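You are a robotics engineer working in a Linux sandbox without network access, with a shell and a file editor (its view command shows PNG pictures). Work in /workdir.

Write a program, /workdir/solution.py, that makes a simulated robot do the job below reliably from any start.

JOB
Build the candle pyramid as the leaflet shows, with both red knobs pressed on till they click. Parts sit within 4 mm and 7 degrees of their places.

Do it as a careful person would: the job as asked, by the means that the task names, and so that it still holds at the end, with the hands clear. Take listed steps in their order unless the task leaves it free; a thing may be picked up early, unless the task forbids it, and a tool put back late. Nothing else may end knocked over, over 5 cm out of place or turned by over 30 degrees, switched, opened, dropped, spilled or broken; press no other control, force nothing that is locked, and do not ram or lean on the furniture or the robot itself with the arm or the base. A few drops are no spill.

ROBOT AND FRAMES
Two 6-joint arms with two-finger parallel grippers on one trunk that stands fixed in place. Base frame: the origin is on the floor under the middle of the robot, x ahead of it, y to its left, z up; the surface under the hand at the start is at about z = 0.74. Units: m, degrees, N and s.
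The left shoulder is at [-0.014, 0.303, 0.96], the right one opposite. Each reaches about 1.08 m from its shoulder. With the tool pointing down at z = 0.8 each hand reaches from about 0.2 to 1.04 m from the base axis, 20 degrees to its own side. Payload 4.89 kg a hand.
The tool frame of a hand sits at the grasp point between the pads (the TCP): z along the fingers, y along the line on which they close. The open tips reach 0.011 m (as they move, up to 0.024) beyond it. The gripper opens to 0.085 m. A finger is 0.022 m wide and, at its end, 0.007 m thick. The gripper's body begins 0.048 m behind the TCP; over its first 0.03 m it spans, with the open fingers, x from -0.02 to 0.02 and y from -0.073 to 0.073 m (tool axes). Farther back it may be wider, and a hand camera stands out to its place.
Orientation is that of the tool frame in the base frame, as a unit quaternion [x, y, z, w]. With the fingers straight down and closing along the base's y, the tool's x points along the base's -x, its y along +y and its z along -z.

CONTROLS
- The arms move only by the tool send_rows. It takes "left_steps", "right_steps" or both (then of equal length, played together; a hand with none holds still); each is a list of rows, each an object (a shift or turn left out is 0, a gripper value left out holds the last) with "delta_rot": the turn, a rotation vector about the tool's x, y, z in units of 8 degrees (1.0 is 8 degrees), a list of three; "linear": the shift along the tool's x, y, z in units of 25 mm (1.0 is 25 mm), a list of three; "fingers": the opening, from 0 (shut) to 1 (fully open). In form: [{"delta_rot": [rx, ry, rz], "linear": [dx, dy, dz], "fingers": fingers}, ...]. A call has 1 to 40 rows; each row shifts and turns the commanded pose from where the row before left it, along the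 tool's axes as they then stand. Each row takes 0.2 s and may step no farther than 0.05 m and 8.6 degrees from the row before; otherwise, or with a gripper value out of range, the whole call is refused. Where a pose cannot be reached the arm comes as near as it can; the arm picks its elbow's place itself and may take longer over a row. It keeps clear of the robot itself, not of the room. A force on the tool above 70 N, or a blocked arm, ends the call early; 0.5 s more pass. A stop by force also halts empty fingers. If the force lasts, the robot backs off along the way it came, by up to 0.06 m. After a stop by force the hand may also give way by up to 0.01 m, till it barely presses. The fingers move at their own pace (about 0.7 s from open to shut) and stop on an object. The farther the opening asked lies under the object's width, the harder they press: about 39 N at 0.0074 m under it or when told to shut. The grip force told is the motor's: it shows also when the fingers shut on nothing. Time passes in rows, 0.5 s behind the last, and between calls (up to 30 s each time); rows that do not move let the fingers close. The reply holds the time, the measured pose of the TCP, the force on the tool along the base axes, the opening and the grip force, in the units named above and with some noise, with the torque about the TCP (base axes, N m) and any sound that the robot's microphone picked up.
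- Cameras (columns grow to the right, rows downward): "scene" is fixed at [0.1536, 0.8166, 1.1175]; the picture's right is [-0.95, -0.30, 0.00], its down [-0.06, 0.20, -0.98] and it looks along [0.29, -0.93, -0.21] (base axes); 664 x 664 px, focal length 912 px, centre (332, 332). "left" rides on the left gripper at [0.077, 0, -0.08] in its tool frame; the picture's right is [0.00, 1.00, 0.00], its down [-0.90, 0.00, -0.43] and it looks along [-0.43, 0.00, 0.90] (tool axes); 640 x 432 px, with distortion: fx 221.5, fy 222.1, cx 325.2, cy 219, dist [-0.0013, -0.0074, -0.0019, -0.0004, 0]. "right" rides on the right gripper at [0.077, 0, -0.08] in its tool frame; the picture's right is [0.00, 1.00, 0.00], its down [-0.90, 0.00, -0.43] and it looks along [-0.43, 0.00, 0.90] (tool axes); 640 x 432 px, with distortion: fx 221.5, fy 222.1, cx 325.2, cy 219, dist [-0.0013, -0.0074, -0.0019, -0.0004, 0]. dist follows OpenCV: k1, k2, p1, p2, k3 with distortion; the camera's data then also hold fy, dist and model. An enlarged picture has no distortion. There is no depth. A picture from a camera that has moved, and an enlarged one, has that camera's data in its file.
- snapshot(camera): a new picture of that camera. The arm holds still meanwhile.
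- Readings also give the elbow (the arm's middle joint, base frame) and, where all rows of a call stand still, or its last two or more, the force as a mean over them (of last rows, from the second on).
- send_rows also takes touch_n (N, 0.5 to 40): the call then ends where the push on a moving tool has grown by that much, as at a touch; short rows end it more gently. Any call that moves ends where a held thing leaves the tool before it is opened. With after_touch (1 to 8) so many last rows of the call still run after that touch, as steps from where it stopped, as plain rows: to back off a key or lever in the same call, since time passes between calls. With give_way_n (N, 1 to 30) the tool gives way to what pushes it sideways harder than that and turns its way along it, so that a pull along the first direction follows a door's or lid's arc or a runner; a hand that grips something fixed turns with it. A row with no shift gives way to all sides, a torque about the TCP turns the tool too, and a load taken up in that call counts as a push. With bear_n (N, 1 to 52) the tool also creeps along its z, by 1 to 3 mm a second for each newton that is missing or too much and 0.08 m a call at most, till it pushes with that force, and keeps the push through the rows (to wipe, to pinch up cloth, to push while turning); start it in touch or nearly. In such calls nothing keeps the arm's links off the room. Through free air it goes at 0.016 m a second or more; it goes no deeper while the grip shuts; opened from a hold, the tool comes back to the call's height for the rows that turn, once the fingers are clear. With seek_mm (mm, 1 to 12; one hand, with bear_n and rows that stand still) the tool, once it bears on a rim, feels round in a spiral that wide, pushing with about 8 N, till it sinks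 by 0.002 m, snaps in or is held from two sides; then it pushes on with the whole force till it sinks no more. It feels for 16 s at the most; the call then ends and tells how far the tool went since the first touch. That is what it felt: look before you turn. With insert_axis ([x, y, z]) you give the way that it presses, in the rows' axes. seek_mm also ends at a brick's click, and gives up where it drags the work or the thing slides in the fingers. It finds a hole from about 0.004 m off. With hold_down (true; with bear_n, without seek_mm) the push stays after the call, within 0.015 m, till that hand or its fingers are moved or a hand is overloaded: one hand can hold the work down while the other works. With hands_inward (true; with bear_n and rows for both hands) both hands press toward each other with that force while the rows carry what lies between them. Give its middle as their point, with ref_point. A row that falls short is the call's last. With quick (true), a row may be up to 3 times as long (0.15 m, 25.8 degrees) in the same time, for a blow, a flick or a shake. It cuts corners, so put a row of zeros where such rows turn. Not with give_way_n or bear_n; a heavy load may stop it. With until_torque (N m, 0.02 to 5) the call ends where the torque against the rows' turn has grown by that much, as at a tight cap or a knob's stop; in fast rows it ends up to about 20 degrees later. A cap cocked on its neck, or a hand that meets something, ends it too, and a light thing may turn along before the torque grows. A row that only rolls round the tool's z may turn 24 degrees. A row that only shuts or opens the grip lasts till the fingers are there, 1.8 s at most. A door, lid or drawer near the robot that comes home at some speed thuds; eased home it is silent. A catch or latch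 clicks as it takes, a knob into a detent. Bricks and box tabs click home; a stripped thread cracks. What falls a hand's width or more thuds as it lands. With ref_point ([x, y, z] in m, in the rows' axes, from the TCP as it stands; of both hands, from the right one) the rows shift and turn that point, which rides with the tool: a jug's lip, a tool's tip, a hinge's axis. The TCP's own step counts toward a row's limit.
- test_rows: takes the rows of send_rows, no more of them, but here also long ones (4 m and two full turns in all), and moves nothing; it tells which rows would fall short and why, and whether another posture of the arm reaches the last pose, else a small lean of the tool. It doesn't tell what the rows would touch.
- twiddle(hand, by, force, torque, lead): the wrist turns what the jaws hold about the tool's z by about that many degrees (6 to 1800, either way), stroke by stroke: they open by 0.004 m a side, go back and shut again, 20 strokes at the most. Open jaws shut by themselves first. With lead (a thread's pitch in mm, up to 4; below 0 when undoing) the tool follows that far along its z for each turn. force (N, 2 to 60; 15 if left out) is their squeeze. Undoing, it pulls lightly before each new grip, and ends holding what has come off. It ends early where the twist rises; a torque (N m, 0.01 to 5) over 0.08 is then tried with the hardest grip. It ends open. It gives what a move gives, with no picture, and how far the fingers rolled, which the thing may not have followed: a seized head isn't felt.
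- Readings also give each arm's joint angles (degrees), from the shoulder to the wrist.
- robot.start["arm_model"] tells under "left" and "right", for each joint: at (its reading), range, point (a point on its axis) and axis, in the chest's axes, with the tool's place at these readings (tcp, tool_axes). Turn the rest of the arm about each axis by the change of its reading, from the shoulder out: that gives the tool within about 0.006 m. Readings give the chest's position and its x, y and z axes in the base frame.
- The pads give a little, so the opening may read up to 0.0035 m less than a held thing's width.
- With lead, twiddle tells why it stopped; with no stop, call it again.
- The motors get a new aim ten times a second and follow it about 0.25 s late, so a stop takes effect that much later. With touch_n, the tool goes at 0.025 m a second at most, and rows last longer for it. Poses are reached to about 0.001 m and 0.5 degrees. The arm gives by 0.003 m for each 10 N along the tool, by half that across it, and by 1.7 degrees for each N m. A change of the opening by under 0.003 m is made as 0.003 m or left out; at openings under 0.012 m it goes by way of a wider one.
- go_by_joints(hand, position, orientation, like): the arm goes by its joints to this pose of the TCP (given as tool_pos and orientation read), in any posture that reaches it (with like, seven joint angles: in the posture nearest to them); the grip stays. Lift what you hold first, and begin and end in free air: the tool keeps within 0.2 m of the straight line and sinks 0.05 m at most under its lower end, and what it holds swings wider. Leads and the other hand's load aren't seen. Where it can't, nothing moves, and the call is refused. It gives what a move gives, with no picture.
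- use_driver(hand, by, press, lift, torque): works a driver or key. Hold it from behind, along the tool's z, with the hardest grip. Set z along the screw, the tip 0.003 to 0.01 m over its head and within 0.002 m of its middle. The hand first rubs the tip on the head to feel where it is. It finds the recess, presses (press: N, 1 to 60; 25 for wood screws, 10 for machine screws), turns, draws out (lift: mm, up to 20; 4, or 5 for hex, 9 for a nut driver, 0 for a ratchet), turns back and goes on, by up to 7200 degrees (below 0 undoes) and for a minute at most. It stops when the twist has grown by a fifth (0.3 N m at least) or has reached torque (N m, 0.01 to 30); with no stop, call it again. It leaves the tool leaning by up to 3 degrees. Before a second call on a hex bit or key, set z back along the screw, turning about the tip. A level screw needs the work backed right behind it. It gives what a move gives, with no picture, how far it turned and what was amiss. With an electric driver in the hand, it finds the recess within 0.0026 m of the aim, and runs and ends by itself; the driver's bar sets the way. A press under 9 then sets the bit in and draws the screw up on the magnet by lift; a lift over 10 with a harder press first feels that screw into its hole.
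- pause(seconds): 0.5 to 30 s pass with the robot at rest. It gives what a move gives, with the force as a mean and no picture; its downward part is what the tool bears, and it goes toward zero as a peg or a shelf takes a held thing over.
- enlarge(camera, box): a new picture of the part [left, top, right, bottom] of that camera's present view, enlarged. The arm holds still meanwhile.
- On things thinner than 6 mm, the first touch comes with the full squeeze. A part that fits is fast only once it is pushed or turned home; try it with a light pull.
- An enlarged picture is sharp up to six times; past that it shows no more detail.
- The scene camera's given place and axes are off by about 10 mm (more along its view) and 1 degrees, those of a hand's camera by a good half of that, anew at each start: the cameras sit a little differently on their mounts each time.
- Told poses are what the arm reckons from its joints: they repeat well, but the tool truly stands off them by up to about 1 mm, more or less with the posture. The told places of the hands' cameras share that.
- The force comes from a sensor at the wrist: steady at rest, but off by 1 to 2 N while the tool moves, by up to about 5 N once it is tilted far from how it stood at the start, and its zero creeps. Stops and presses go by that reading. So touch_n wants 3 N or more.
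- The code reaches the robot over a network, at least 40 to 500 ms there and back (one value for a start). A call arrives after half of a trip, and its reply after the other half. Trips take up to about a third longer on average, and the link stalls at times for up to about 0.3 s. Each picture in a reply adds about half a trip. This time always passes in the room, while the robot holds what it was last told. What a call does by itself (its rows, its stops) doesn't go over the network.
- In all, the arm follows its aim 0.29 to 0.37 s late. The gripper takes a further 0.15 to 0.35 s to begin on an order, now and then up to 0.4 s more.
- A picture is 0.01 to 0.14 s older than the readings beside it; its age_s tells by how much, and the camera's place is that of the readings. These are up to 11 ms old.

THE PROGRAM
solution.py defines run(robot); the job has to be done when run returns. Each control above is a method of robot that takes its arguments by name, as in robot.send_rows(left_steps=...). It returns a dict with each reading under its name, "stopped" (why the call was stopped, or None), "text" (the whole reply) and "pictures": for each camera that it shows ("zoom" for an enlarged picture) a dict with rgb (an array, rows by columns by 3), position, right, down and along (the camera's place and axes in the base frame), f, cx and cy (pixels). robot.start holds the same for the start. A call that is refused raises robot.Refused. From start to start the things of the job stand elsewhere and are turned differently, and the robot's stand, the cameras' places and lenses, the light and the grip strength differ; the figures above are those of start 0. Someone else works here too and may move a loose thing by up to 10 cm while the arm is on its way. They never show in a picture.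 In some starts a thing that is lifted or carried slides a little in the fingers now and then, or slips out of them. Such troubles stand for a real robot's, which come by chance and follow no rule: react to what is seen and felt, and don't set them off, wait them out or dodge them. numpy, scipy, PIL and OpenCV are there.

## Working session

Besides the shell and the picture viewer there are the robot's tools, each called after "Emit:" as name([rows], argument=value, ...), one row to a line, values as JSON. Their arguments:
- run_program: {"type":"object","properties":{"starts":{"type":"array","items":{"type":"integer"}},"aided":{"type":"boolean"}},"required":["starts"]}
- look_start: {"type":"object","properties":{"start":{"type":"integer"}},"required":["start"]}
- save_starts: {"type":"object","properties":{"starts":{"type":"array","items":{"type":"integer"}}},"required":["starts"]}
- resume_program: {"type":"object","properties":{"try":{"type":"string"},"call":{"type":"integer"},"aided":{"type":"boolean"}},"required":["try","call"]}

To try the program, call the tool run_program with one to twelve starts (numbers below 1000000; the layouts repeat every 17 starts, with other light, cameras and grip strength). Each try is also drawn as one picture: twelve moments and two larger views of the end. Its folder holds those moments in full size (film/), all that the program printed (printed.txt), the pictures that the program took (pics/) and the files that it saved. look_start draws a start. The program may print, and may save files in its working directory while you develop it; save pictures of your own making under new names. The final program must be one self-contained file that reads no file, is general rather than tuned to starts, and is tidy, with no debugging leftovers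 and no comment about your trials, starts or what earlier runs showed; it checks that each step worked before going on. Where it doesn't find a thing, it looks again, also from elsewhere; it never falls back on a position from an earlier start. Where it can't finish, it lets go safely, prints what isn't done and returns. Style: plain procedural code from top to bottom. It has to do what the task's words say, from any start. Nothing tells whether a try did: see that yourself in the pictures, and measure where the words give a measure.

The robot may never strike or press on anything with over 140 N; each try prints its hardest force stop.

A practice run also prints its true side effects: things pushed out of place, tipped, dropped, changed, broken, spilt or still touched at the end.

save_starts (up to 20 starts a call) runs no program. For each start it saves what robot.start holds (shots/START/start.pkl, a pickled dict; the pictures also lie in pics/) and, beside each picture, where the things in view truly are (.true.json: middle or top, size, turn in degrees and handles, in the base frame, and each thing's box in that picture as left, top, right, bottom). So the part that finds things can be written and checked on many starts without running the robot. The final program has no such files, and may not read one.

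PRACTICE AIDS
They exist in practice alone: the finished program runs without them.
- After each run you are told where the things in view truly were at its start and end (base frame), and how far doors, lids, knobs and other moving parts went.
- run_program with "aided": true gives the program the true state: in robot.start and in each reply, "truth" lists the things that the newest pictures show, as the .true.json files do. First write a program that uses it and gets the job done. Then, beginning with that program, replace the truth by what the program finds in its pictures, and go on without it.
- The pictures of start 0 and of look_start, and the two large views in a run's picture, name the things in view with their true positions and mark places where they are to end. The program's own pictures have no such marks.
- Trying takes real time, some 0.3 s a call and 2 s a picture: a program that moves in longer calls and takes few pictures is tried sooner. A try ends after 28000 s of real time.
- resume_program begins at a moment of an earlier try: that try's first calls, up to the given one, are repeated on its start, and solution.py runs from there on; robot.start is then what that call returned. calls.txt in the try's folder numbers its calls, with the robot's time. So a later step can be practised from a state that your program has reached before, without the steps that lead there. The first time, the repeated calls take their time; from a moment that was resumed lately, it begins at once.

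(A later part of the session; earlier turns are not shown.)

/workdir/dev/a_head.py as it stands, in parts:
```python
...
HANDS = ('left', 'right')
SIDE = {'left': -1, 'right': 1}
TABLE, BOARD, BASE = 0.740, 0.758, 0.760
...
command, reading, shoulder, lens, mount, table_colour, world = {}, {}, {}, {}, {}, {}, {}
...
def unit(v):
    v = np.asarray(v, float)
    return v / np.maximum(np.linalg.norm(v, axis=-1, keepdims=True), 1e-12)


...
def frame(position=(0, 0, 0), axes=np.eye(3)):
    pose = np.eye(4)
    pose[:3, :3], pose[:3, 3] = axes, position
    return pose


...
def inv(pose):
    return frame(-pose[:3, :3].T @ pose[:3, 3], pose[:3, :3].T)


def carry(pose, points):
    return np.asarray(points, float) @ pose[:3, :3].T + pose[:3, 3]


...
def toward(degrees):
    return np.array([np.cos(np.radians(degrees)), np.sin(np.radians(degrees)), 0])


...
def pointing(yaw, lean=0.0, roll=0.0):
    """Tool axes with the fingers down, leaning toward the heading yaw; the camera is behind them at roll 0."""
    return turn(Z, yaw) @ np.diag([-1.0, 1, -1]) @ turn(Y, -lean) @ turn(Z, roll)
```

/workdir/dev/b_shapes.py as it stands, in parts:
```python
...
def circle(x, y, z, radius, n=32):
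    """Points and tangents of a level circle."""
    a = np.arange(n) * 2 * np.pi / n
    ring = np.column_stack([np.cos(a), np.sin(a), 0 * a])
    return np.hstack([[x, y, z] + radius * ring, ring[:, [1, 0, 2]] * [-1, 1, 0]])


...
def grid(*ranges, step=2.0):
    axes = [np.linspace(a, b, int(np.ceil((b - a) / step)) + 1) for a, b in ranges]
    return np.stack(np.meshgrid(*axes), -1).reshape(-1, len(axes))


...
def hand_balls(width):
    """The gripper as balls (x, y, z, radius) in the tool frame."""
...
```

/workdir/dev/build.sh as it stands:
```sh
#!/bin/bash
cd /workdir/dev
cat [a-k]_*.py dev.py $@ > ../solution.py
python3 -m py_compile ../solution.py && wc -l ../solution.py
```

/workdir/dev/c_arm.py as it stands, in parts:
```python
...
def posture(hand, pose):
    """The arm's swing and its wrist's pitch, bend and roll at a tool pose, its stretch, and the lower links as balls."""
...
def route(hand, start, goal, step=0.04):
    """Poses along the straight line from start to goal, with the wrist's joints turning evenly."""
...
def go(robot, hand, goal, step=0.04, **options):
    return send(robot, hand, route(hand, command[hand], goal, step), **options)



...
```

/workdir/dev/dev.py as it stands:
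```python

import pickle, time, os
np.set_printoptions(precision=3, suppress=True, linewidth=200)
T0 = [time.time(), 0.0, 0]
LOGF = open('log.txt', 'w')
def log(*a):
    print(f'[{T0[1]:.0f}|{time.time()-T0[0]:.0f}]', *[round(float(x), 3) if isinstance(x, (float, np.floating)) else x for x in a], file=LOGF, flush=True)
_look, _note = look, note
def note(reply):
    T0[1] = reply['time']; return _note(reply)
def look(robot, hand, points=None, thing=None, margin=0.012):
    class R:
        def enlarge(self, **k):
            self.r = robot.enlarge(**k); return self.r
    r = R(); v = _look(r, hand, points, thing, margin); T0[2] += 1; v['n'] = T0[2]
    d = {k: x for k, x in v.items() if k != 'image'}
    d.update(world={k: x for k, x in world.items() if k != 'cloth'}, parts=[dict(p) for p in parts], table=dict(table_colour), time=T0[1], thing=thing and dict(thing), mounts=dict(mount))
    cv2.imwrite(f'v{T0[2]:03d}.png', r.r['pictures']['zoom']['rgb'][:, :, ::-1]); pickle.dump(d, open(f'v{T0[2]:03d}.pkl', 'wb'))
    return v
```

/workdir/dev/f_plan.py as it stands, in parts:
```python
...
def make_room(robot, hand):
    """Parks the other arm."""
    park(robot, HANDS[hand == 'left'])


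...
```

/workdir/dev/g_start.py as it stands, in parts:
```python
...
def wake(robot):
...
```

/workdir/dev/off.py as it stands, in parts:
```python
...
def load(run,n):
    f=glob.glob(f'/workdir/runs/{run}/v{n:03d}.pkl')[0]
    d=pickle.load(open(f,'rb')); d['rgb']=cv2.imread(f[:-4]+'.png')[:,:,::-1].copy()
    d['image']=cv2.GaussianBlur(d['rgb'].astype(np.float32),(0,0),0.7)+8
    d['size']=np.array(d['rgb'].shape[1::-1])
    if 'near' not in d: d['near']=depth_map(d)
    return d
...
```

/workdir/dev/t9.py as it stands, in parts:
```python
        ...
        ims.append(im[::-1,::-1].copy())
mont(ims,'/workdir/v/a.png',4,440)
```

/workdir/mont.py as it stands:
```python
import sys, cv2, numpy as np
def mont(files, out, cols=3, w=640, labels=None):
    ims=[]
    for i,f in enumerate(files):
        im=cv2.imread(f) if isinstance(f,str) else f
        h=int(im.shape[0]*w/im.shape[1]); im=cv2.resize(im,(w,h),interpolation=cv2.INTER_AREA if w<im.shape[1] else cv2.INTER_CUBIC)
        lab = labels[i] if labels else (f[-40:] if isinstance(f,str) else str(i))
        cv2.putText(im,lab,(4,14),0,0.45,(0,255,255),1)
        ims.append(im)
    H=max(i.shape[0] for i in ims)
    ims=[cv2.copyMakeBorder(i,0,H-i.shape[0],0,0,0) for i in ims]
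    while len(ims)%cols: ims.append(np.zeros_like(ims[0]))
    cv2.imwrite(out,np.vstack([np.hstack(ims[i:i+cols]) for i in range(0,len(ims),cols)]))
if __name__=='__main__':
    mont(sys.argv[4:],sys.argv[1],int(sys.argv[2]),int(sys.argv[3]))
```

View /workdir/runs/013_start9/film.png

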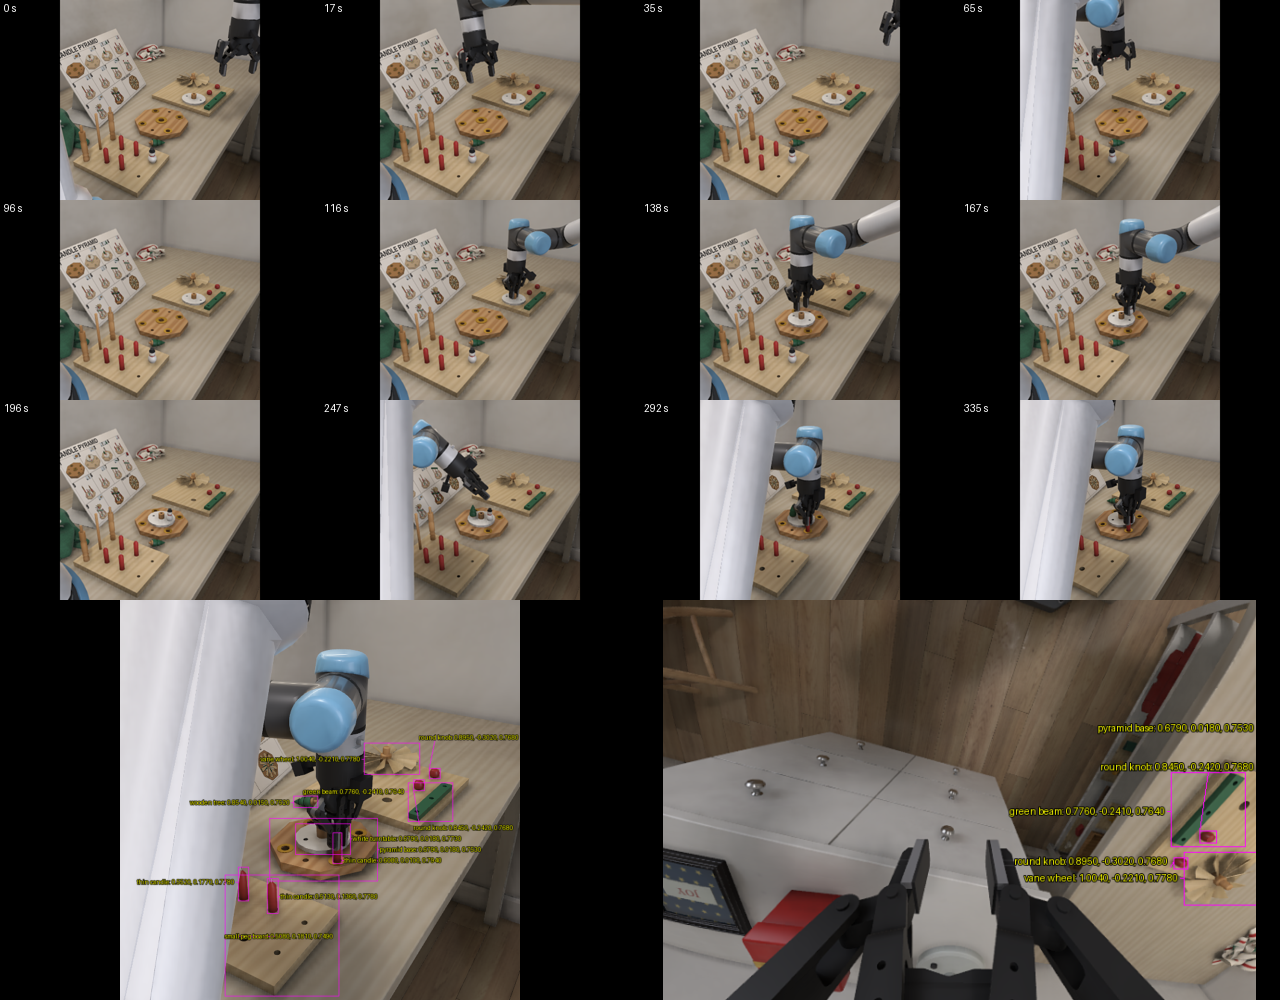

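View /workdir/runs/013_start0/film.png

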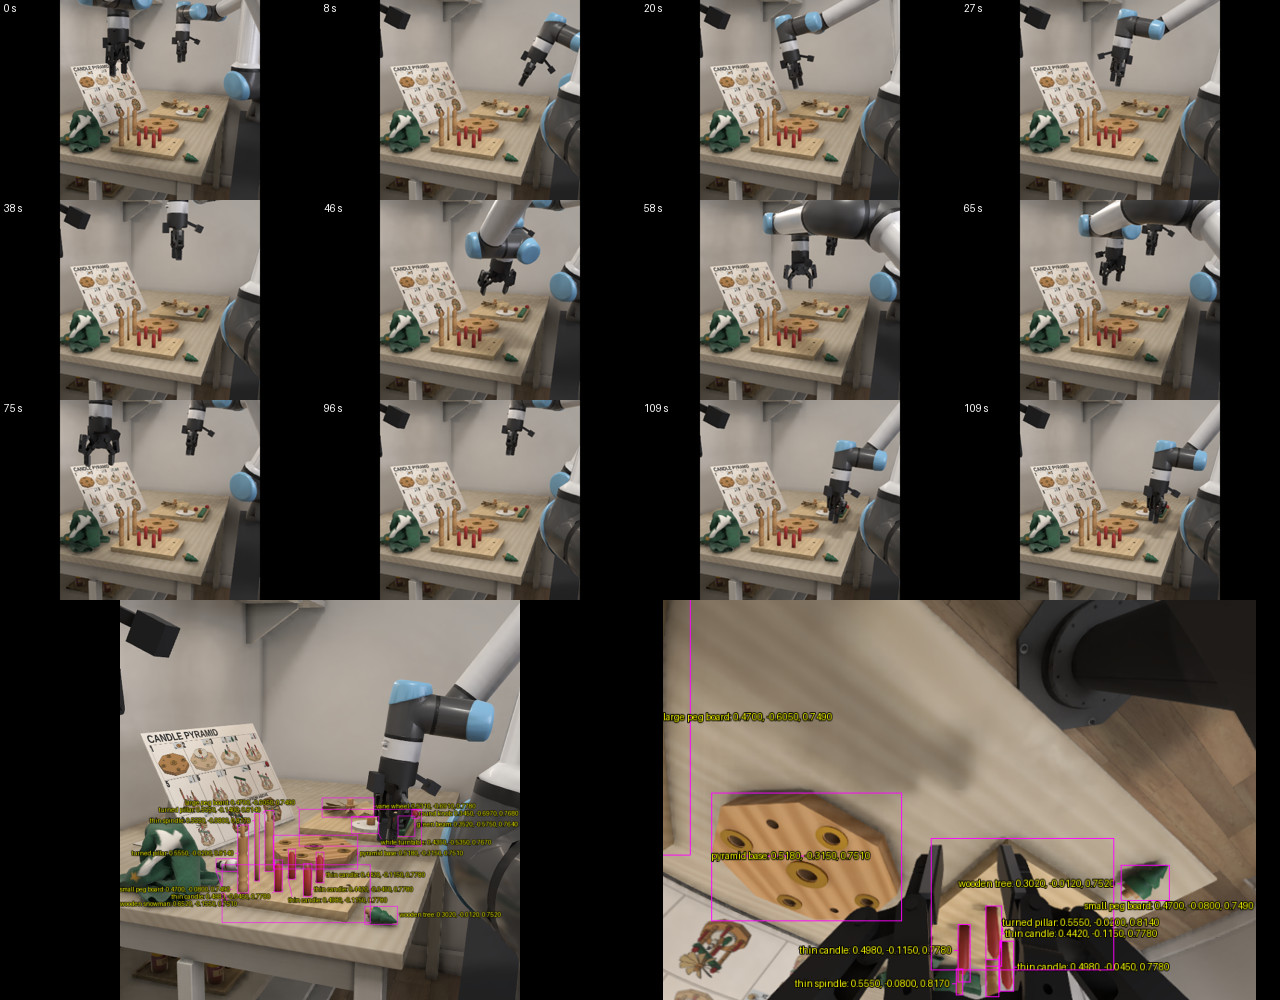

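```bash
cd /workdir/dev; cat > t16.py <<'E'
from off import *
for run,ns in (('013_start0',range(1,25)),('013_start13',(9,10,11,12,21,22,23,24)),('013_start7',(35,36,37,38))):
    print(run)
    for n in ns:
        d=pickle.load(open(f'/workdir/runs/{run}/v{n:03d}.pkl','rb'))
        print(n,d['hand'],round(d['time']),d['tool'][:3,3],d['tool'][:3,2],posture(d['hand'],d['tool'])[0].round(0),round(posture(d['hand'],d['tool'])[1],3))
E
python3 t16.py; tail -12 ../runs/013_start0/calls.txt; python3 -c "
import pickle
s=pickle.load(open('/workdir/shots/0/start.pkl','rb')); print(s['arm_model']['right']); print(s['text'][:600])"
```

```text
013_start0
1 left 0 [ 0.5897 -0.0722  1.0148] [ 0.  0. -1.] [-32.  -0.  90.  32.] 0.679
2 right 0 [ 0.4915 -0.6393  1.0274] [ 0.002  0.    -1.   ] [-43.  -0.  90. -43.] 0.478
3 right 8 [ 0.3242 -0.3298  0.9612] [ 0.4211  0.0275 -0.9066] [-20. -23.  80. -22.] 0.184
4 right 11 [ 0.5075 -0.3728  0.9595] [ 0.0028 -0.0002 -1.    ] [-11.  -0.  90. -95.] 0.408
5 right 15 [ 0.5603 -0.3401  0.9499] [ 0.0015 -0.0024 -1.    ] [  -6.   -0.   90. -160.] 0.452
6 right 20 [ 0.5166 -0.3176  0.9375] [-0.2594 -0.0143 -0.9657] [-3. 15. 92. -7.] 0.479
7 right 23 [ 0.5003 -0.2627  0.9592] [-0.0009 -0.0044 -1.    ] [ 3.  0. 90. 79.] 0.424
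8 right 27 [ 0.5234 -0.291   0.9556] [ 0.1704  0.0081 -0.9853] [ -1. -10.  89. 145.] 0.388
9 right 32 [ 0.4671 -0.2833  1.0494] [ 0.0002 -0.002  -1.    ] [ 0. -0. 90. -8.] 0.452
10 right 35 [ 0.2385 -0.3089  1.0498] [ 0.1938  0.0764 -0.9781] [-21.  -9.  82. -43.] 0.311
11 right 36 [ 0.248  -0.3448  1.0497] [ 0.1823  0.0514 -0.9819] [-35.  -7.  82. -48.] 0.316
12 right 38 [ 0.4028 -0.1769  1.0724] [-0.0115 -0.0229 -0.9997] [17.  1. 91. -7.] 0.468
13 left 46 [ 0.4134 -0.1948  0.9358] [ 0.275 -0.319 -0.907] [-49. -25.  90.   0.] 0.526
14 left 49 [ 0.4691 -0.3433  0.9596] [ 0.  0. -1.] [-53.  -0.  90.  84.] 0.793
15 left 53 [ 0.5052 -0.3404  0.9556] [ 0.1115 -0.1309 -0.9851] [-51. -10.  90. 152.] 0.762
16 left 58 [ 0.4994 -0.2931  0.9357] [-0.0533  0.0661 -0.9964] [-49.   5.  90.   0.] 0.781
17 left 62 [ 0.5528 -0.2714  0.9588] [ 0.0009 -0.0018 -1.    ] [-45.  -0.  90. -84.] 0.776
18 left 65 [ 0.5443 -0.3063  0.9554] [ 0.115  -0.1326 -0.9845] [ -47.  -10.   90. -152.] 0.753
19 left 70 [ 0.4667 -0.284   1.0498] [-0.0018  0.0008 -1.    ] [-50.   0.  90.   1.] 0.777
20 left 72 [ 0.3834 -0.0697  1.0501] [ 0.1416 -0.1539 -0.9779] [-43. -12.  89.  -3.] 0.521
21 left 75 [ 0.6337 -0.0168  1.0495] [ 0.0623 -0.0315 -0.9976] [-27.  -4.  90.  -1.] 0.675
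22 left 77 [ 0.654  -0.1465  1.0491] [ 0.0604 -0.0361 -0.9975] [-34.  -4.  90.   2.] 0.765
23 right 101 [ 0.3065 -0.1942  0.8836] [ 0.1074  0.0378 -0.9935] [ 19.  -7.  90. -18.] 0.235
24 right 103 [ 0.3546 -0.2585  0.887 ] [ 0.1074  0.0378 -0.9935] [  4.  -6.  88. -33.] 0.238
013_start13
9 right 37 [ 0.4408 -0.3022  1.0549] [-0.0317 -0.0045 -0.9995] [ -2.   2.  90. -11.] 0.443
10 right 40 [ 0.2147 -0.3147  1.0622] [ 0.1543  0.0979 -0.9832] [-35.  -4.  80. -62.] 0.337
11 right 42 [ 0.2146 -0.3152  1.0624] [ 0.148   0.0983 -0.9841] [-34.  -4.  81. -62.] 0.337
12 right 46 [ 0.3127 -0.1094  1.0841] [-0.0181 -0.0259 -0.9995] [32.  2. 91. -9.] 0.466
21 left 82 [0.3343 0.0015 0.969 ] [ 0.2316 -0.2249 -0.9465] [-41. -19.  89.  65.] 0.371
22 left 85 [ 0.4441 -0.0618  1.0053] [ 0.2333 -0.2348 -0.9436] [-38. -19.  88.  57.] 0.489
23 right 112 [ 0.2317 -0.1118  0.8999] [ 0.0913  0.0702 -0.9933] [ 39.  -7.  90. -19.] 0.261
24 right 114 [ 0.2989 -0.1554  0.9029] [ 0.0913  0.0702 -0.9933] [ 25.  -6.  89. -32.] 0.265
013_start7
35 left 212 [0.7277 0.1614 0.8943] [ 0.6325 -0.0319 -0.7739] [-12. -39.  96.   7.] 0.482
36 left 214 [0.7238 0.0812 0.8939] [ 0.6325 -0.0319 -0.7739] [-20. -38. 101.  13.] 0.518
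37 left 222 [0.3251 0.1428 0.8482] [ 0.845   0.2256 -0.4849] [ -56.  -30.  146. -125.] 0.228
38 left 225 [0.3112 0.1948 0.8094] [ 0.8434  0.2263 -0.4874] [ -52.  -35.  144. -131.] 0.19
42 75.3 s enlarge
43 77.3 s send_rows
44 77.4 s enlarge
45 96.4 s send_rows
46 98.0 s send_rows
47 101.0 s send_rows
48 101.0 s enlarge
49 102.9 s send_rows
50 103.0 s enlarge
51 105.0 s send_rows
52 107.3 s send_rows
53 108.9 s send_rows
{'at': [-43.1, -1.35, 0.0, 108.5, 107.24, 89.98, -43.17], 'range': [[-170.0, 170.0], [-95.0, 112.0], [0.0, 0.0], [2.0, 164.0], [-66.0, 273.0], [-170.0, 170.0], [-175.0, 175.0]], 'point': [[0.06, -0.42, 0.0], [0.1543, -0.3192, 0.0], [0.1543, -0.3192, 0.0], [0.0575, -0.4081, 0.4249], [0.331, -0.664, 0.3092], [0.4178, -0.5713, 0.3092], [0.4909, -0.6396, 0.2094]], 'axis': [[0.0, 0.0, 1.0], [0.6833, 0.7302, 0.0], [0.0, 0.0, 0.0], [0.6833, 0.7302, 0.0], [-0.6833, -0.7302, 0.0], [-0.7302, 0.6832, -0.0014], [0.0013, -0.0007, -1.0]], 'slides': [False, False, False, False, False, False, False], 'tcp': [0.4911, -0.6397, 0.0673], 'tool_axes': [[-1.0, -0.0013, -0.0013], [-0.0013, 1.0, -0.0007], [0.0013, -0.0007, -1.0]]}
time: 0.0
left_tool_pos: [0.5897, -0.0722, 1.0148]
left_orientation: [0.0, 1.0, 0.0, 0.0]
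left_contact_force: [0.0, 0.0, 0.0]
left_ft_torque: [0.0, 0.0, 0.0]
left_gripper_width: 0.0852
left_gripper_force: 0.1
left_joint angles: [32.3, 31.8, 0.0, 67.6, 99.5, 90.0, 32.3]
left_elbow: [0.2459, 0.295, 1.321]
right_tool_pos: [0.4915, -0.6393, 1.0274]
right_orientation: [-0.001, 1.0, 0.0, 0.001]
right_contact_force: [0.0, 0.0, 0.0]
right_ft_torque: [0.0, 0.0, 0.0]
right_gripper_width: 0.0852
right_gripper_force: 0.1
right_joint angles: [-43.1, -1.3, 0.0, 108.5, 107.2, 90.0, -43.2]
right_elbow: [0.058
```

```bash
cd /workdir/dev; cat > ex5.py <<'E'

def rows_of(start, poses):
    rows, last = [], start
    for pose in poses:
        step = inv(last) @ pose
        rows.append({'linear': (step[:3, 3] / 0.025).tolist(), 'delta_rot': (Rotation.from_matrix(step[:3, :3]).as_rotvec(degrees=True) / 8).tolist()})
        last = pose
    return rows

def run(robot):
    wake(robot); world['base'] = frame([0.6, 0, BASE])
    rng = np.random.default_rng(int(robot.start['left_tool_pos'][0] * 1e4))
    out = []
    for hand in HANDS:
        make_room(robot, hand)
        sw = -25 if hand == 'left' else 25
        home = frame([*(shoulder[hand] + 0.5 * toward(sw))[:2], 1.06], pointing(sw))
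        go(robot, hand, home)
        n = 0; t0 = time.time()
        while n < 450:
            s = sw + rng.uniform(-55, 55); r = rng.uniform(0.15, 0.55) if rng.random() < 0.8 else rng.uniform(0.5, 1.0)
            lean = rng.choice([0, rng.uniform(0, 30), rng.uniform(30, 68)], p=[.15, .3, .55])
            pose = frame([*(shoulder[hand] + r * toward(s))[:2], rng.choice([0.765, rng.uniform(0.76, 1.08)])], pointing(s + rng.uniform(-180, 180) * rng.choice([0.4, 1]), lean, rng.choice([0, 180, rng.uniform(-180, 180)])))
            (swing, pitch, bend, roll), stretch, _ = posture(hand, pose)
            if not (0.12 < stretch < 0.81 and abs(swing) < 85 and abs(pitch) < 85 and 20 < bend < 160 and abs(roll) < 173): continue
            poses = route(hand, home, pose, 0.04)
            if len(poses) > 39: continue
            r = robot.test_rows(**{hand + '_steps': rows_of(home, poses)})
            out.append((hand, poses, r['text'])); n += 1
            if n < 12: log(hand, pose[:3, 3], len(poses), r['text'], list(r))
        log(time.time() - t0)
    pickle.dump(out, open('probe.pkl', 'wb'))
E
./build.sh ex5.py
```

```text
1340 ../solution.py
```

Emit:
run_program(starts=[7,0])

```text
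start 7: the program ran to its end; ended at 287 s after 904 calls; force stops 0; side effects: none; picture: runs/014_start7/film.png
truly, at the start (base frame, m): pyramid base middle [0.715, 0.106, 0.751], turned 58.0 degrees; thin candle middle [0.464, 0.242, 0.778], turned -45.0 degrees; thin candle middle [0.514, 0.193, 0.778], turned -45.0 degrees; thin candle middle [0.504, 0.282, 0.778], turned -45.0 degrees; thin candle middle [0.553, 0.232, 0.778], turned -45.0 degrees; turned pillar middle [0.526, 0.34, 0.814], turned -45.0 degrees; turned pillar middle [0.611, 0.255, 0.814], turned -45.0 degrees; wooden tree middle [0.42, 0.09, 0.751], turned 155.0 degrees; wooden snowman middle [0.321, 0.182, 0.752], turned 13.0 degrees; thin spindle middle [0.569, 0.297, 0.817], turned -45.0 degrees; white turntable middle [0.81, -0.085, 0.767], turned -45.0 degrees; green beam middle [0.78, -0.172, 0.764], turned -45.0 degrees; vane wheel middle [0.955, -0.104, 0.778], turned -45.0 degrees; round knob middle [0.916, -0.233, 0.768], turned 111.0 degrees; round knob middle [0.882, -0.261, 0.768], turned 32.0 degrees; green t-shirt middle [0.65, 0.451, 0.775], its own corners (two of the hem, then the upper outer ends) [[0.596, 0.367, 0.742], [0.669, 0.421, 0.741], [0.75, 0.452, 0.741], [0.556, 0.496, 0.741]], the middle of its top edge [0.691, 0.548, 0.748], 22% lying open
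truly, at the end (base frame, m): pyramid base middle [0.715, 0.106, 0.751], turned 58.0 degrees; thin candle middle [0.464, 0.242, 0.778], turned -45.0 degrees; thin candle middle [0.514, 0.193, 0.778], turned -45.0 degrees; thin candle middle [0.504, 0.282, 0.778], turned -45.0 degrees; thin candle middle [0.553, 0.232, 0.778], turned -45.0 degrees; turned pillar middle [0.526, 0.34, 0.814], turned -45.0 degrees; turned pillar middle [0.611, 0.255, 0.814], turned -45.0 degrees; wooden tree middle [0.42, 0.09, 0.751], turned 155.0 degrees; wooden snowman middle [0.321, 0.182, 0.752], turned 13.0 degrees; thin spindle middle [0.569, 0.297, 0.817], turned -45.0 degrees; white turntable middle [0.81, -0.085, 0.767], turned -45.0 degrees; green beam middle [0.78, -0.172, 0.764], turned -45.0 degrees; vane wheel middle [0.955, -0.104, 0.778], turned -45.0 degrees; round knob middle [0.916, -0.233, 0.768], turned 111.0 degrees; round knob middle [0.882, -0.261, 0.768], turned 32.0 degrees; green t-shirt middle [0.65, 0.451, 0.775], its own corners (two of the hem, then the upper outer ends) [[0.596, 0.367, 0.742], [0.669, 0.421, 0.741], [0.75, 0.452, 0.741], [0.556, 0.496, 0.741]], the middle of its top edge [0.691, 0.548, 0.748], 22% lying open

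start 0: the program ran to its end; ended at 91 s after 904 calls; force stops 0; side effects: none; picture: runs/014_start0/film.png
truly, at the start (base frame, m): pyramid base middle [0.518, -0.315, 0.751], turned 41.0 degrees; thin candle middle [0.442, -0.045, 0.778], turned -90.0 degrees; thin candle middle [0.442, -0.115, 0.778], turned -90.0 degrees; thin candle middle [0.498, -0.045, 0.778], turned -90.0 degrees; thin candle middle [0.498, -0.115, 0.778], turned -90.0 degrees; turned pillar middle [0.555, -0.02, 0.814], turned -90.0 degrees; turned pillar middle [0.555, -0.14, 0.814], turned -90.0 degrees; wooden tree middle [0.302, -0.012, 0.752], turned 87.0 degrees; wooden snowman middle [0.652, -0.155, 0.751], turned 86.0 degrees; thin spindle middle [0.555, -0.08, 0.817], turned -90.0 degrees; white turntable middle [0.435, -0.535, 0.767], turned -90.0 degrees; green beam middle [0.352, -0.575, 0.764], turned -90.0 degrees; vane wheel middle [0.531, -0.691, 0.778], turned 93.0 degrees; round knob middle [0.395, -0.618, 0.768], turned 126.0 degrees; round knob middle [0.345, -0.697, 0.768], turned -114.0 degrees; green t-shirt middle [0.729, -0.04, 0.775], its own corners (two of the hem, then the upper outer ends) [[0.631, -0.061, 0.742], [0.721, -0.075, 0.741], [0.8, -0.11, 0.741], [0.694, 0.058, 0.741]], the middle of its top edge [0.826, -0.001, 0.748], 22% lying open
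truly, at the end (base frame, m): pyramid base middle [0.518, -0.315, 0.751], turned 41.0 degrees; thin candle middle [0.442, -0.045, 0.778], turned -90.0 degrees; thin candle middle [0.442, -0.115, 0.778], turned -90.0 degrees; thin candle middle [0.498, -0.045, 0.778], turned -90.0 degrees; thin candle middle [0.498, -0.115, 0.778], turned -90.0 degrees; turned pillar middle [0.555, -0.02, 0.814], turned -90.0 degrees; turned pillar middle [0.555, -0.14, 0.814], turned -90.0 degrees; wooden tree middle [0.302, -0.012, 0.752], turned 87.0 degrees; wooden snowman middle [0.652, -0.155, 0.751], turned 86.0 degrees; thin spindle middle [0.555, -0.08, 0.817], turned -90.0 degrees; white turntable middle [0.435, -0.535, 0.767], turned -90.0 degrees; vane wheel middle [0.531, -0.691, 0.778], turned 93.0 degrees; round knob middle [0.395, -0.618, 0.768], turned 126.0 degrees; small peg board middle [0.47, -0.08, 0.749], turned -90.0 degrees; green t-shirt middle [0.729, -0.04, 0.775], its own corners (two of the hem, then the upper outer ends) [[0.631, -0.061, 0.742], [0.721, -0.075, 0.741], [0.8, -0.11, 0.741], [0.694, 0.058, 0.741]], the middle of its top edge [0.826, -0.001, 0.748], 22% lying open; pyramid leaflet middle [0.806, -0.419, 0.873], turned -102.0 degrees
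```

```bash
cd /workdir/dev; head -14 ../runs/014_start7/log.txt | cut -c1-420; python3 - <<'E'
import pickle,re,collections
D=sum([pickle.load(open(f'/workdir/runs/014_start{s}/probe.pkl','rb')) for s in (7,0)],[])
c=collections.Counter()
for h,p,t in D:
    for part in re.split(r'[.;] ',re.sub(r'-?\d+(\.\d+)?','#',t)): c[re.sub(r'(#, )+','#, ',part)[:200]]+=1
for k,v in c.most_common(30): print(v,k)
E
```

```text
[6|5] left [0.939 0.257 0.765] 24 every row is in reach ['stopped', 'text', 'every row is in reach', 'pictures']
[6|5] left [0.251 0.373 0.94 ] 9 every row is in reach ['stopped', 'text', 'every row is in reach', 'pictures']
[6|5] left [0.402 0.572 0.992] 10 every row is in reach ['stopped', 'text', 'every row is in reach', 'pictures']
[6|6] left [0.284 0.357 0.765] 11 left hand would fall short: row 7, 8, 9, 10, 11 (row 7: the arm would meet the robot's body; short by 0.02 m and 4.0 degrees; no clear posture reaches the last pose from here; it does with the tool turned by [2.0, 24.0, 18.0] degrees about the base axes) ['stopped', 'text', 'left hand would fall short', 'pictures']
[6|6] left [0.146 0.217 1.035] 20 left hand would fall short: row 20 (row 20: the arm would meet the robot's body; short by 0.008 m and 3.0 degrees; no clear posture reaches the last pose from here; it does with the tool turned by [5.0, 3.0, -14.0] degrees about the base axes) ['stopped', 'text', 'left hand would fall short', 'pictures']
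[6|6] left [0.416 0.375 0.765] 14 every row is in reach ['stopped', 'text', 'every row is in reach', 'pictures']
[6|6] left [0.188 0.089 1.015] 22 every row is in reach ['stopped', 'text', 'every row is in reach', 'pictures']
[6|7] left [0.476 0.491 0.765] 13 every row is in reach ['stopped', 'text', 'every row is in reach', 'pictures']
[6|7] left [ 0.787 -0.143  0.892] 20 every row is in reach ['stopped', 'text', 'every row is in reach', 'pictures']
[6|7] left [0.298 0.212 1.077] 6 every row is in reach ['stopped', 'text', 'every row is in reach', 'pictures']
[6|7] left [0.732 0.339 0.765] 10 every row is in reach ['stopped', 'text', 'every row is in reach', 'pictures']
[6|117] 112.205
[150|121] right [ 0.46  -0.32   0.765] 12 every row is in reach ['stopped', 'text', 'every row is in reach', 'pictures']
[150|122] right [ 0.412 -0.295  1.023] 21 every row is in reach ['stopped', 'text', 'every row is in reach', 'pictures']
1476 every row is in reach
324 short by # m and # degrees
218 no clear posture reaches the last pose from here
218 it does with the tool turned by [#, #] degrees about the base axes)
95 left hand would fall short: row #, # (row #: the arm would meet the robot's body
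91 no clear posture reaches the last pose from here)
89 right hand would fall short: row #, # (row #: the arm would meet the robot's body
63 left hand would fall short: row # (row #: the arm would meet the robot's body
54 right hand would fall short: row # (row #: the arm would meet the robot's body
15 another posture of the arm reaches the last pose)
10 right hand would fall short: row #, # (row #: the arm would meet the other arm
5 left hand would fall short: row #, # (row #: the arm would meet the other arm
3 left hand would fall short: row # (row #: the arm would meet the other arm
2 left hand would fall short: row #, # (row #: the arm can't take that pose from this posture
1 right hand would fall short: row # (row #: the arm can't take that pose from this posture
1 right hand would fall short: row #, # (row #: the arm can't take that pose from this posture
1 left hand would fall short: row # (row #: the arm can't take that pose from this posture
```

```bash
cd /workdir/dev; cat > t17.py <<'E'
from off import *
import re
D=sum([pickle.load(open(f'/workdir/runs/014_start{s}/probe.pkl','rb')) for s in (7,0)],[])
ok,bad=[],[]
for h,P,t in D:
    m=re.search(r'\(row (\d+): ([^;]*); short by ([\d.]+) m and ([\d.]+)',t)
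    k=int(m.group(1))-1 if m else len(P)
    ok+=[(h,p) for p in P[max(0,k-3):k]]
    if m: bad.append((h,P[k],m.group(2),float(m.group(3)),float(m.group(4))))
pickle.dump((ok,bad),open('/workdir/v/self.pkl','wb'))
def joints(hand,pose):
    side,(x,_,z,tcp)=SIDE[hand],pose[:3].T
    (swing,pitch,bend,roll),stretch,L=posture(hand,pose)
    ahead,across=toward(swing),toward(swing+90)
    joint=L[2,:3]; fore=unit(L[4,:3]-L[5,:3]); elbow=L[4,:3]-0.392*fore
    return dict(wrist=L[0,:3],joint=joint,elbow=elbow,ahead=ahead,across=across,L=L,stretch=stretch,ang=(swing,pitch,bend,roll))
import matplotlib; matplotlib.use('Agg'); import matplotlib.pyplot as plt
fig,ax=plt.subplots(2,3,figsize=(19,12))
for S,c,s in ((ok,'g',4),([b for b in bad if 'body' in b[2]],'r',9),([b for b in bad if 'other' in b[2]],'b',14),([b for b in bad if 'take' in b[2]],'k',24)):
    R=[]
    for h,p,*_ in S:
        j=joints(h,p); f=np.array([1,-SIDE[h],1]); w=j['wrist']-shoulder[h]; jo=j['joint']-shoulder[h]
        B=hand_balls(0.085); C=carry(p,B[:,:3])-shoulder[h]
        dcol=(np.hypot(C[:,0],C[:,1])-B[:,3]).min()
        R.append([*(j['wrist']*f),*(j['joint']*f),j['stretch'],np.hypot(*w[:2]),jo@j['ahead'],jo[2],dcol,*j['ang']])
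    R=np.array(R)
    ax[0,0].scatter(R[:,0],R[:,1],c=c,s=s); ax[0,0].set_title('wrist xy')
    ax[0,1].scatter(R[:,8],R[:,9],c=c,s=s); ax[0,1].set_title('joint ahead, up')
    ax[0,2].scatter(R[:,7],R[:,10],c=c,s=s); ax[0,2].set_title('wrist r, hand col dist')
    ax[1,0].scatter(R[:,6],R[:,12],c=c,s=s); ax[1,0].set_title('stretch pitch')
    ax[1,1].scatter(R[:,12],R[:,13],c=c,s=s); ax[1,1].set_title('pitch bend')
    ax[1,2].scatter(R[:,7],R[:,2],c=c,s=s); ax[1,2].set_title('wrist r z')
for a in ax.flat: a.grid()
plt.tight_layout(); plt.savefig('/workdir/v/a.png',dpi=90)
E
python3 t17.py
```

```text
Traceback (most recent call last):
  File "/workdir/dev/t17.py", line 17, in <module>
    import matplotlib; matplotlib.use('Agg'); import matplotlib.pyplot as plt
    ^^^^^^^^^^^^^^^^^
ModuleNotFoundError: No module named 'matplotlib'
```

View /workdir/v/a.png

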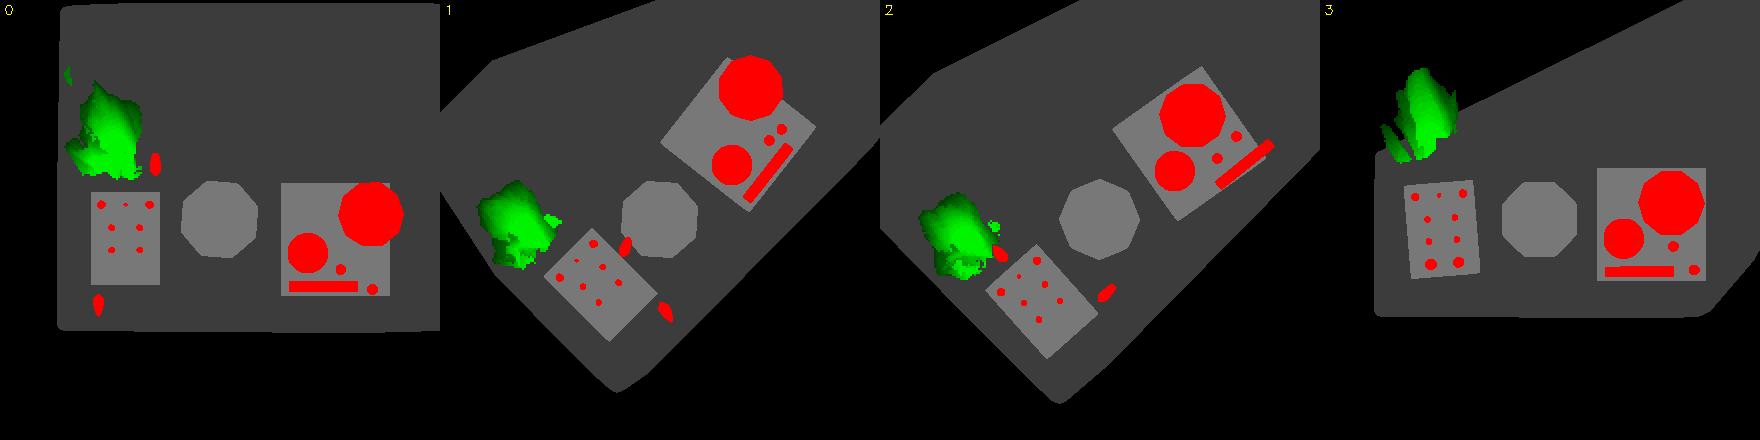

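```bash
cd /workdir/dev; cat >> off.py <<'E'
def scatter(sets,title='',W=620,H=520):
    A=np.vstack([s[0] for s in sets if len(s[0])]); lo,hi=A.min(0),A.max(0); pad=(hi-lo)*.04+1e-9; lo=lo-pad; hi=hi+pad
    im=np.full((H,W,3),255,np.uint8); f=lambda p:(int((p[0]-lo[0])/(hi[0]-lo[0])*W),int(H-(p[1]-lo[1])/(hi[1]-lo[1])*H))
    for k in (0,1):
        st=10**np.floor(np.log10((hi-lo)[k]/3)); st*=5 if (hi-lo)[k]/st>20 else 2 if (hi-lo)[k]/st>12 else 1
        for x in np.arange(np.ceil(lo[k]/st)*st,hi[k],st):
            a,b=((x,lo[1]),(x,hi[1])) if k==0 else ((lo[0],x),(hi[0],x)); cv2.line(im,f(a),f(b),(220,220,220)); cv2.putText(im,f'{x:.3g}',(f(a)[0]+2,f(a)[1]-3),0,.4,(0,0,0))
    for P,c,r in sets:
        for p in P: cv2.circle(im,f(p),r,c,-1)
    cv2.putText(im,title,(200,14),0,.55,(0,0,0)); return im
E
python3 - <<'E'
s=open('t17.py').read(); i=s.index('import matplotlib')
s=s[:i]+'''
RR=[]
for S,c,s in ((ok,(0,170,0),1),([b for b in bad if 'body' in b[2]],(0,0,255),2),([b for b in bad if 'other' in b[2]],(255,0,0),3),([b for b in bad if 'take' in b[2]],(0,0,0),4)):
    R=[]
    for h,p,*_ in S:
        j=joints(h,p); f=np.array([1,-SIDE[h],1]); w=j['wrist']-shoulder[h]; jo=j['joint']-shoulder[h]
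        B=hand_balls(0.085); C=carry(p,B[:,:3])-shoulder[h]
        dcol=(np.hypot(C[:,0],C[:,1])-B[:,3]).min()
        R.append([*(j['wrist']*f),*(j['joint']*f),j['stretch'],np.hypot(*w[:2]),jo@j['ahead'],jo[2],dcol,*j['ang']])
    RR.append((np.array(R),c,s))
mont([scatter([(R[:,[a,b]],c,s) for R,c,s in RR],t) for a,b,t in ((0,1,'wrist xy'),(8,9,'joint ahead, up'),(7,10,'wrist r, hand col'),(6,12,'stretch pitch'),(12,13,'pitch bend'),(7,2,'wrist r z'))],'/workdir/v/a.png',3,620,['']*6)
'''
open('t17.py','w').write(s)
E
python3 t17.py
```

```text
(no output)
```

View /workdir/v/a.png

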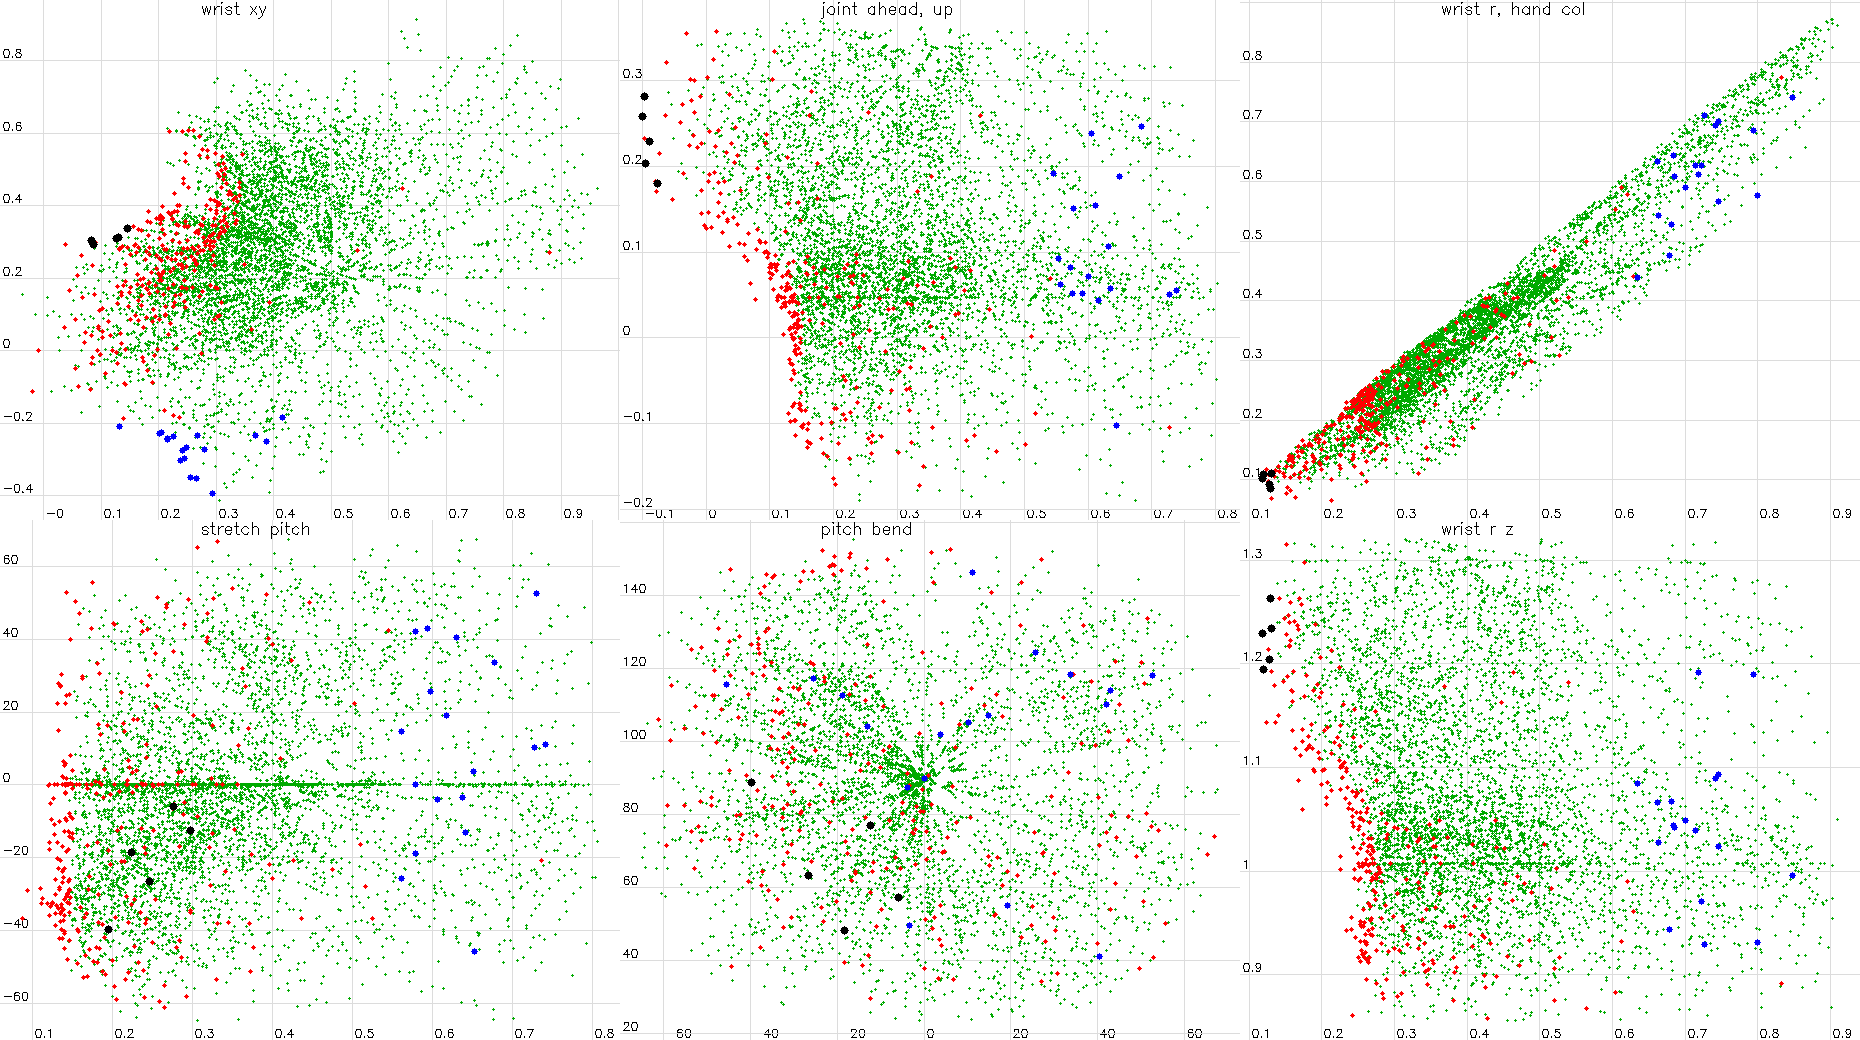

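```bash
cd /workdir/dev; cat > t18.py <<'E'
from off import *
ok,bad=pickle.load(open('/workdir/v/self.pkl','rb'))
def feats(h,p):
    (swing,pitch,bend,roll),stretch,L=posture(h,p); f=np.array([1,-SIDE[h],1])
    ahead=toward(swing); joint=L[2,:3]; fore=unit(L[4,:3]-L[5,:3]); elbow=L[4,:3]-0.392*fore
    B=hand_balls(0.085); C=carry(p,B[:,:3])
    t=np.clip((C-elbow)@fore,0,.392); d=np.linalg.norm(C-elbow-t[:,None]*fore,axis=1)-B[:,3]
    jo=joint-shoulder[h]
    return dict(swing=swing*SIDE[h],pitch=pitch,bend=bend,roll=roll,stretch=stretch,ex=elbow[0],ey=(elbow*f)[1],ez=elbow[2],dfore=d.min(),far=jo@ahead,up=jo[2],rel=pitch+np.degrees(np.arcsin(fore[2])),wx=L[0,0],wy=(L[0,:3]*f)[1],jx=L[4,0],jy=(L[4,:3]*f)[1],jz=L[4,2])
S=[[feats(h,p) for h,p,*_ in s] for s in (ok,[b for b in bad if 'body' in b[2]])]
if __name__=='__main__':
  S=[[f for f in s if f['stretch']>0.155 and f['far']>0.03] for s in S]
  mont([scatter([(np.array([[f[a],f[b]] for f in s]),c,r) for s,c,r in zip(S,((0,170,0),(0,0,255)),(1,2))],a+' '+b) for a,b in (('swing','stretch'),('ex','ey'),('dfore','stretch'),('rel','bend'),('jx','jy'),('roll','bend'))],'/workdir/v/a.png',3,620,['']*6)
E
python3 t18.py
```

```text
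(no output)
```

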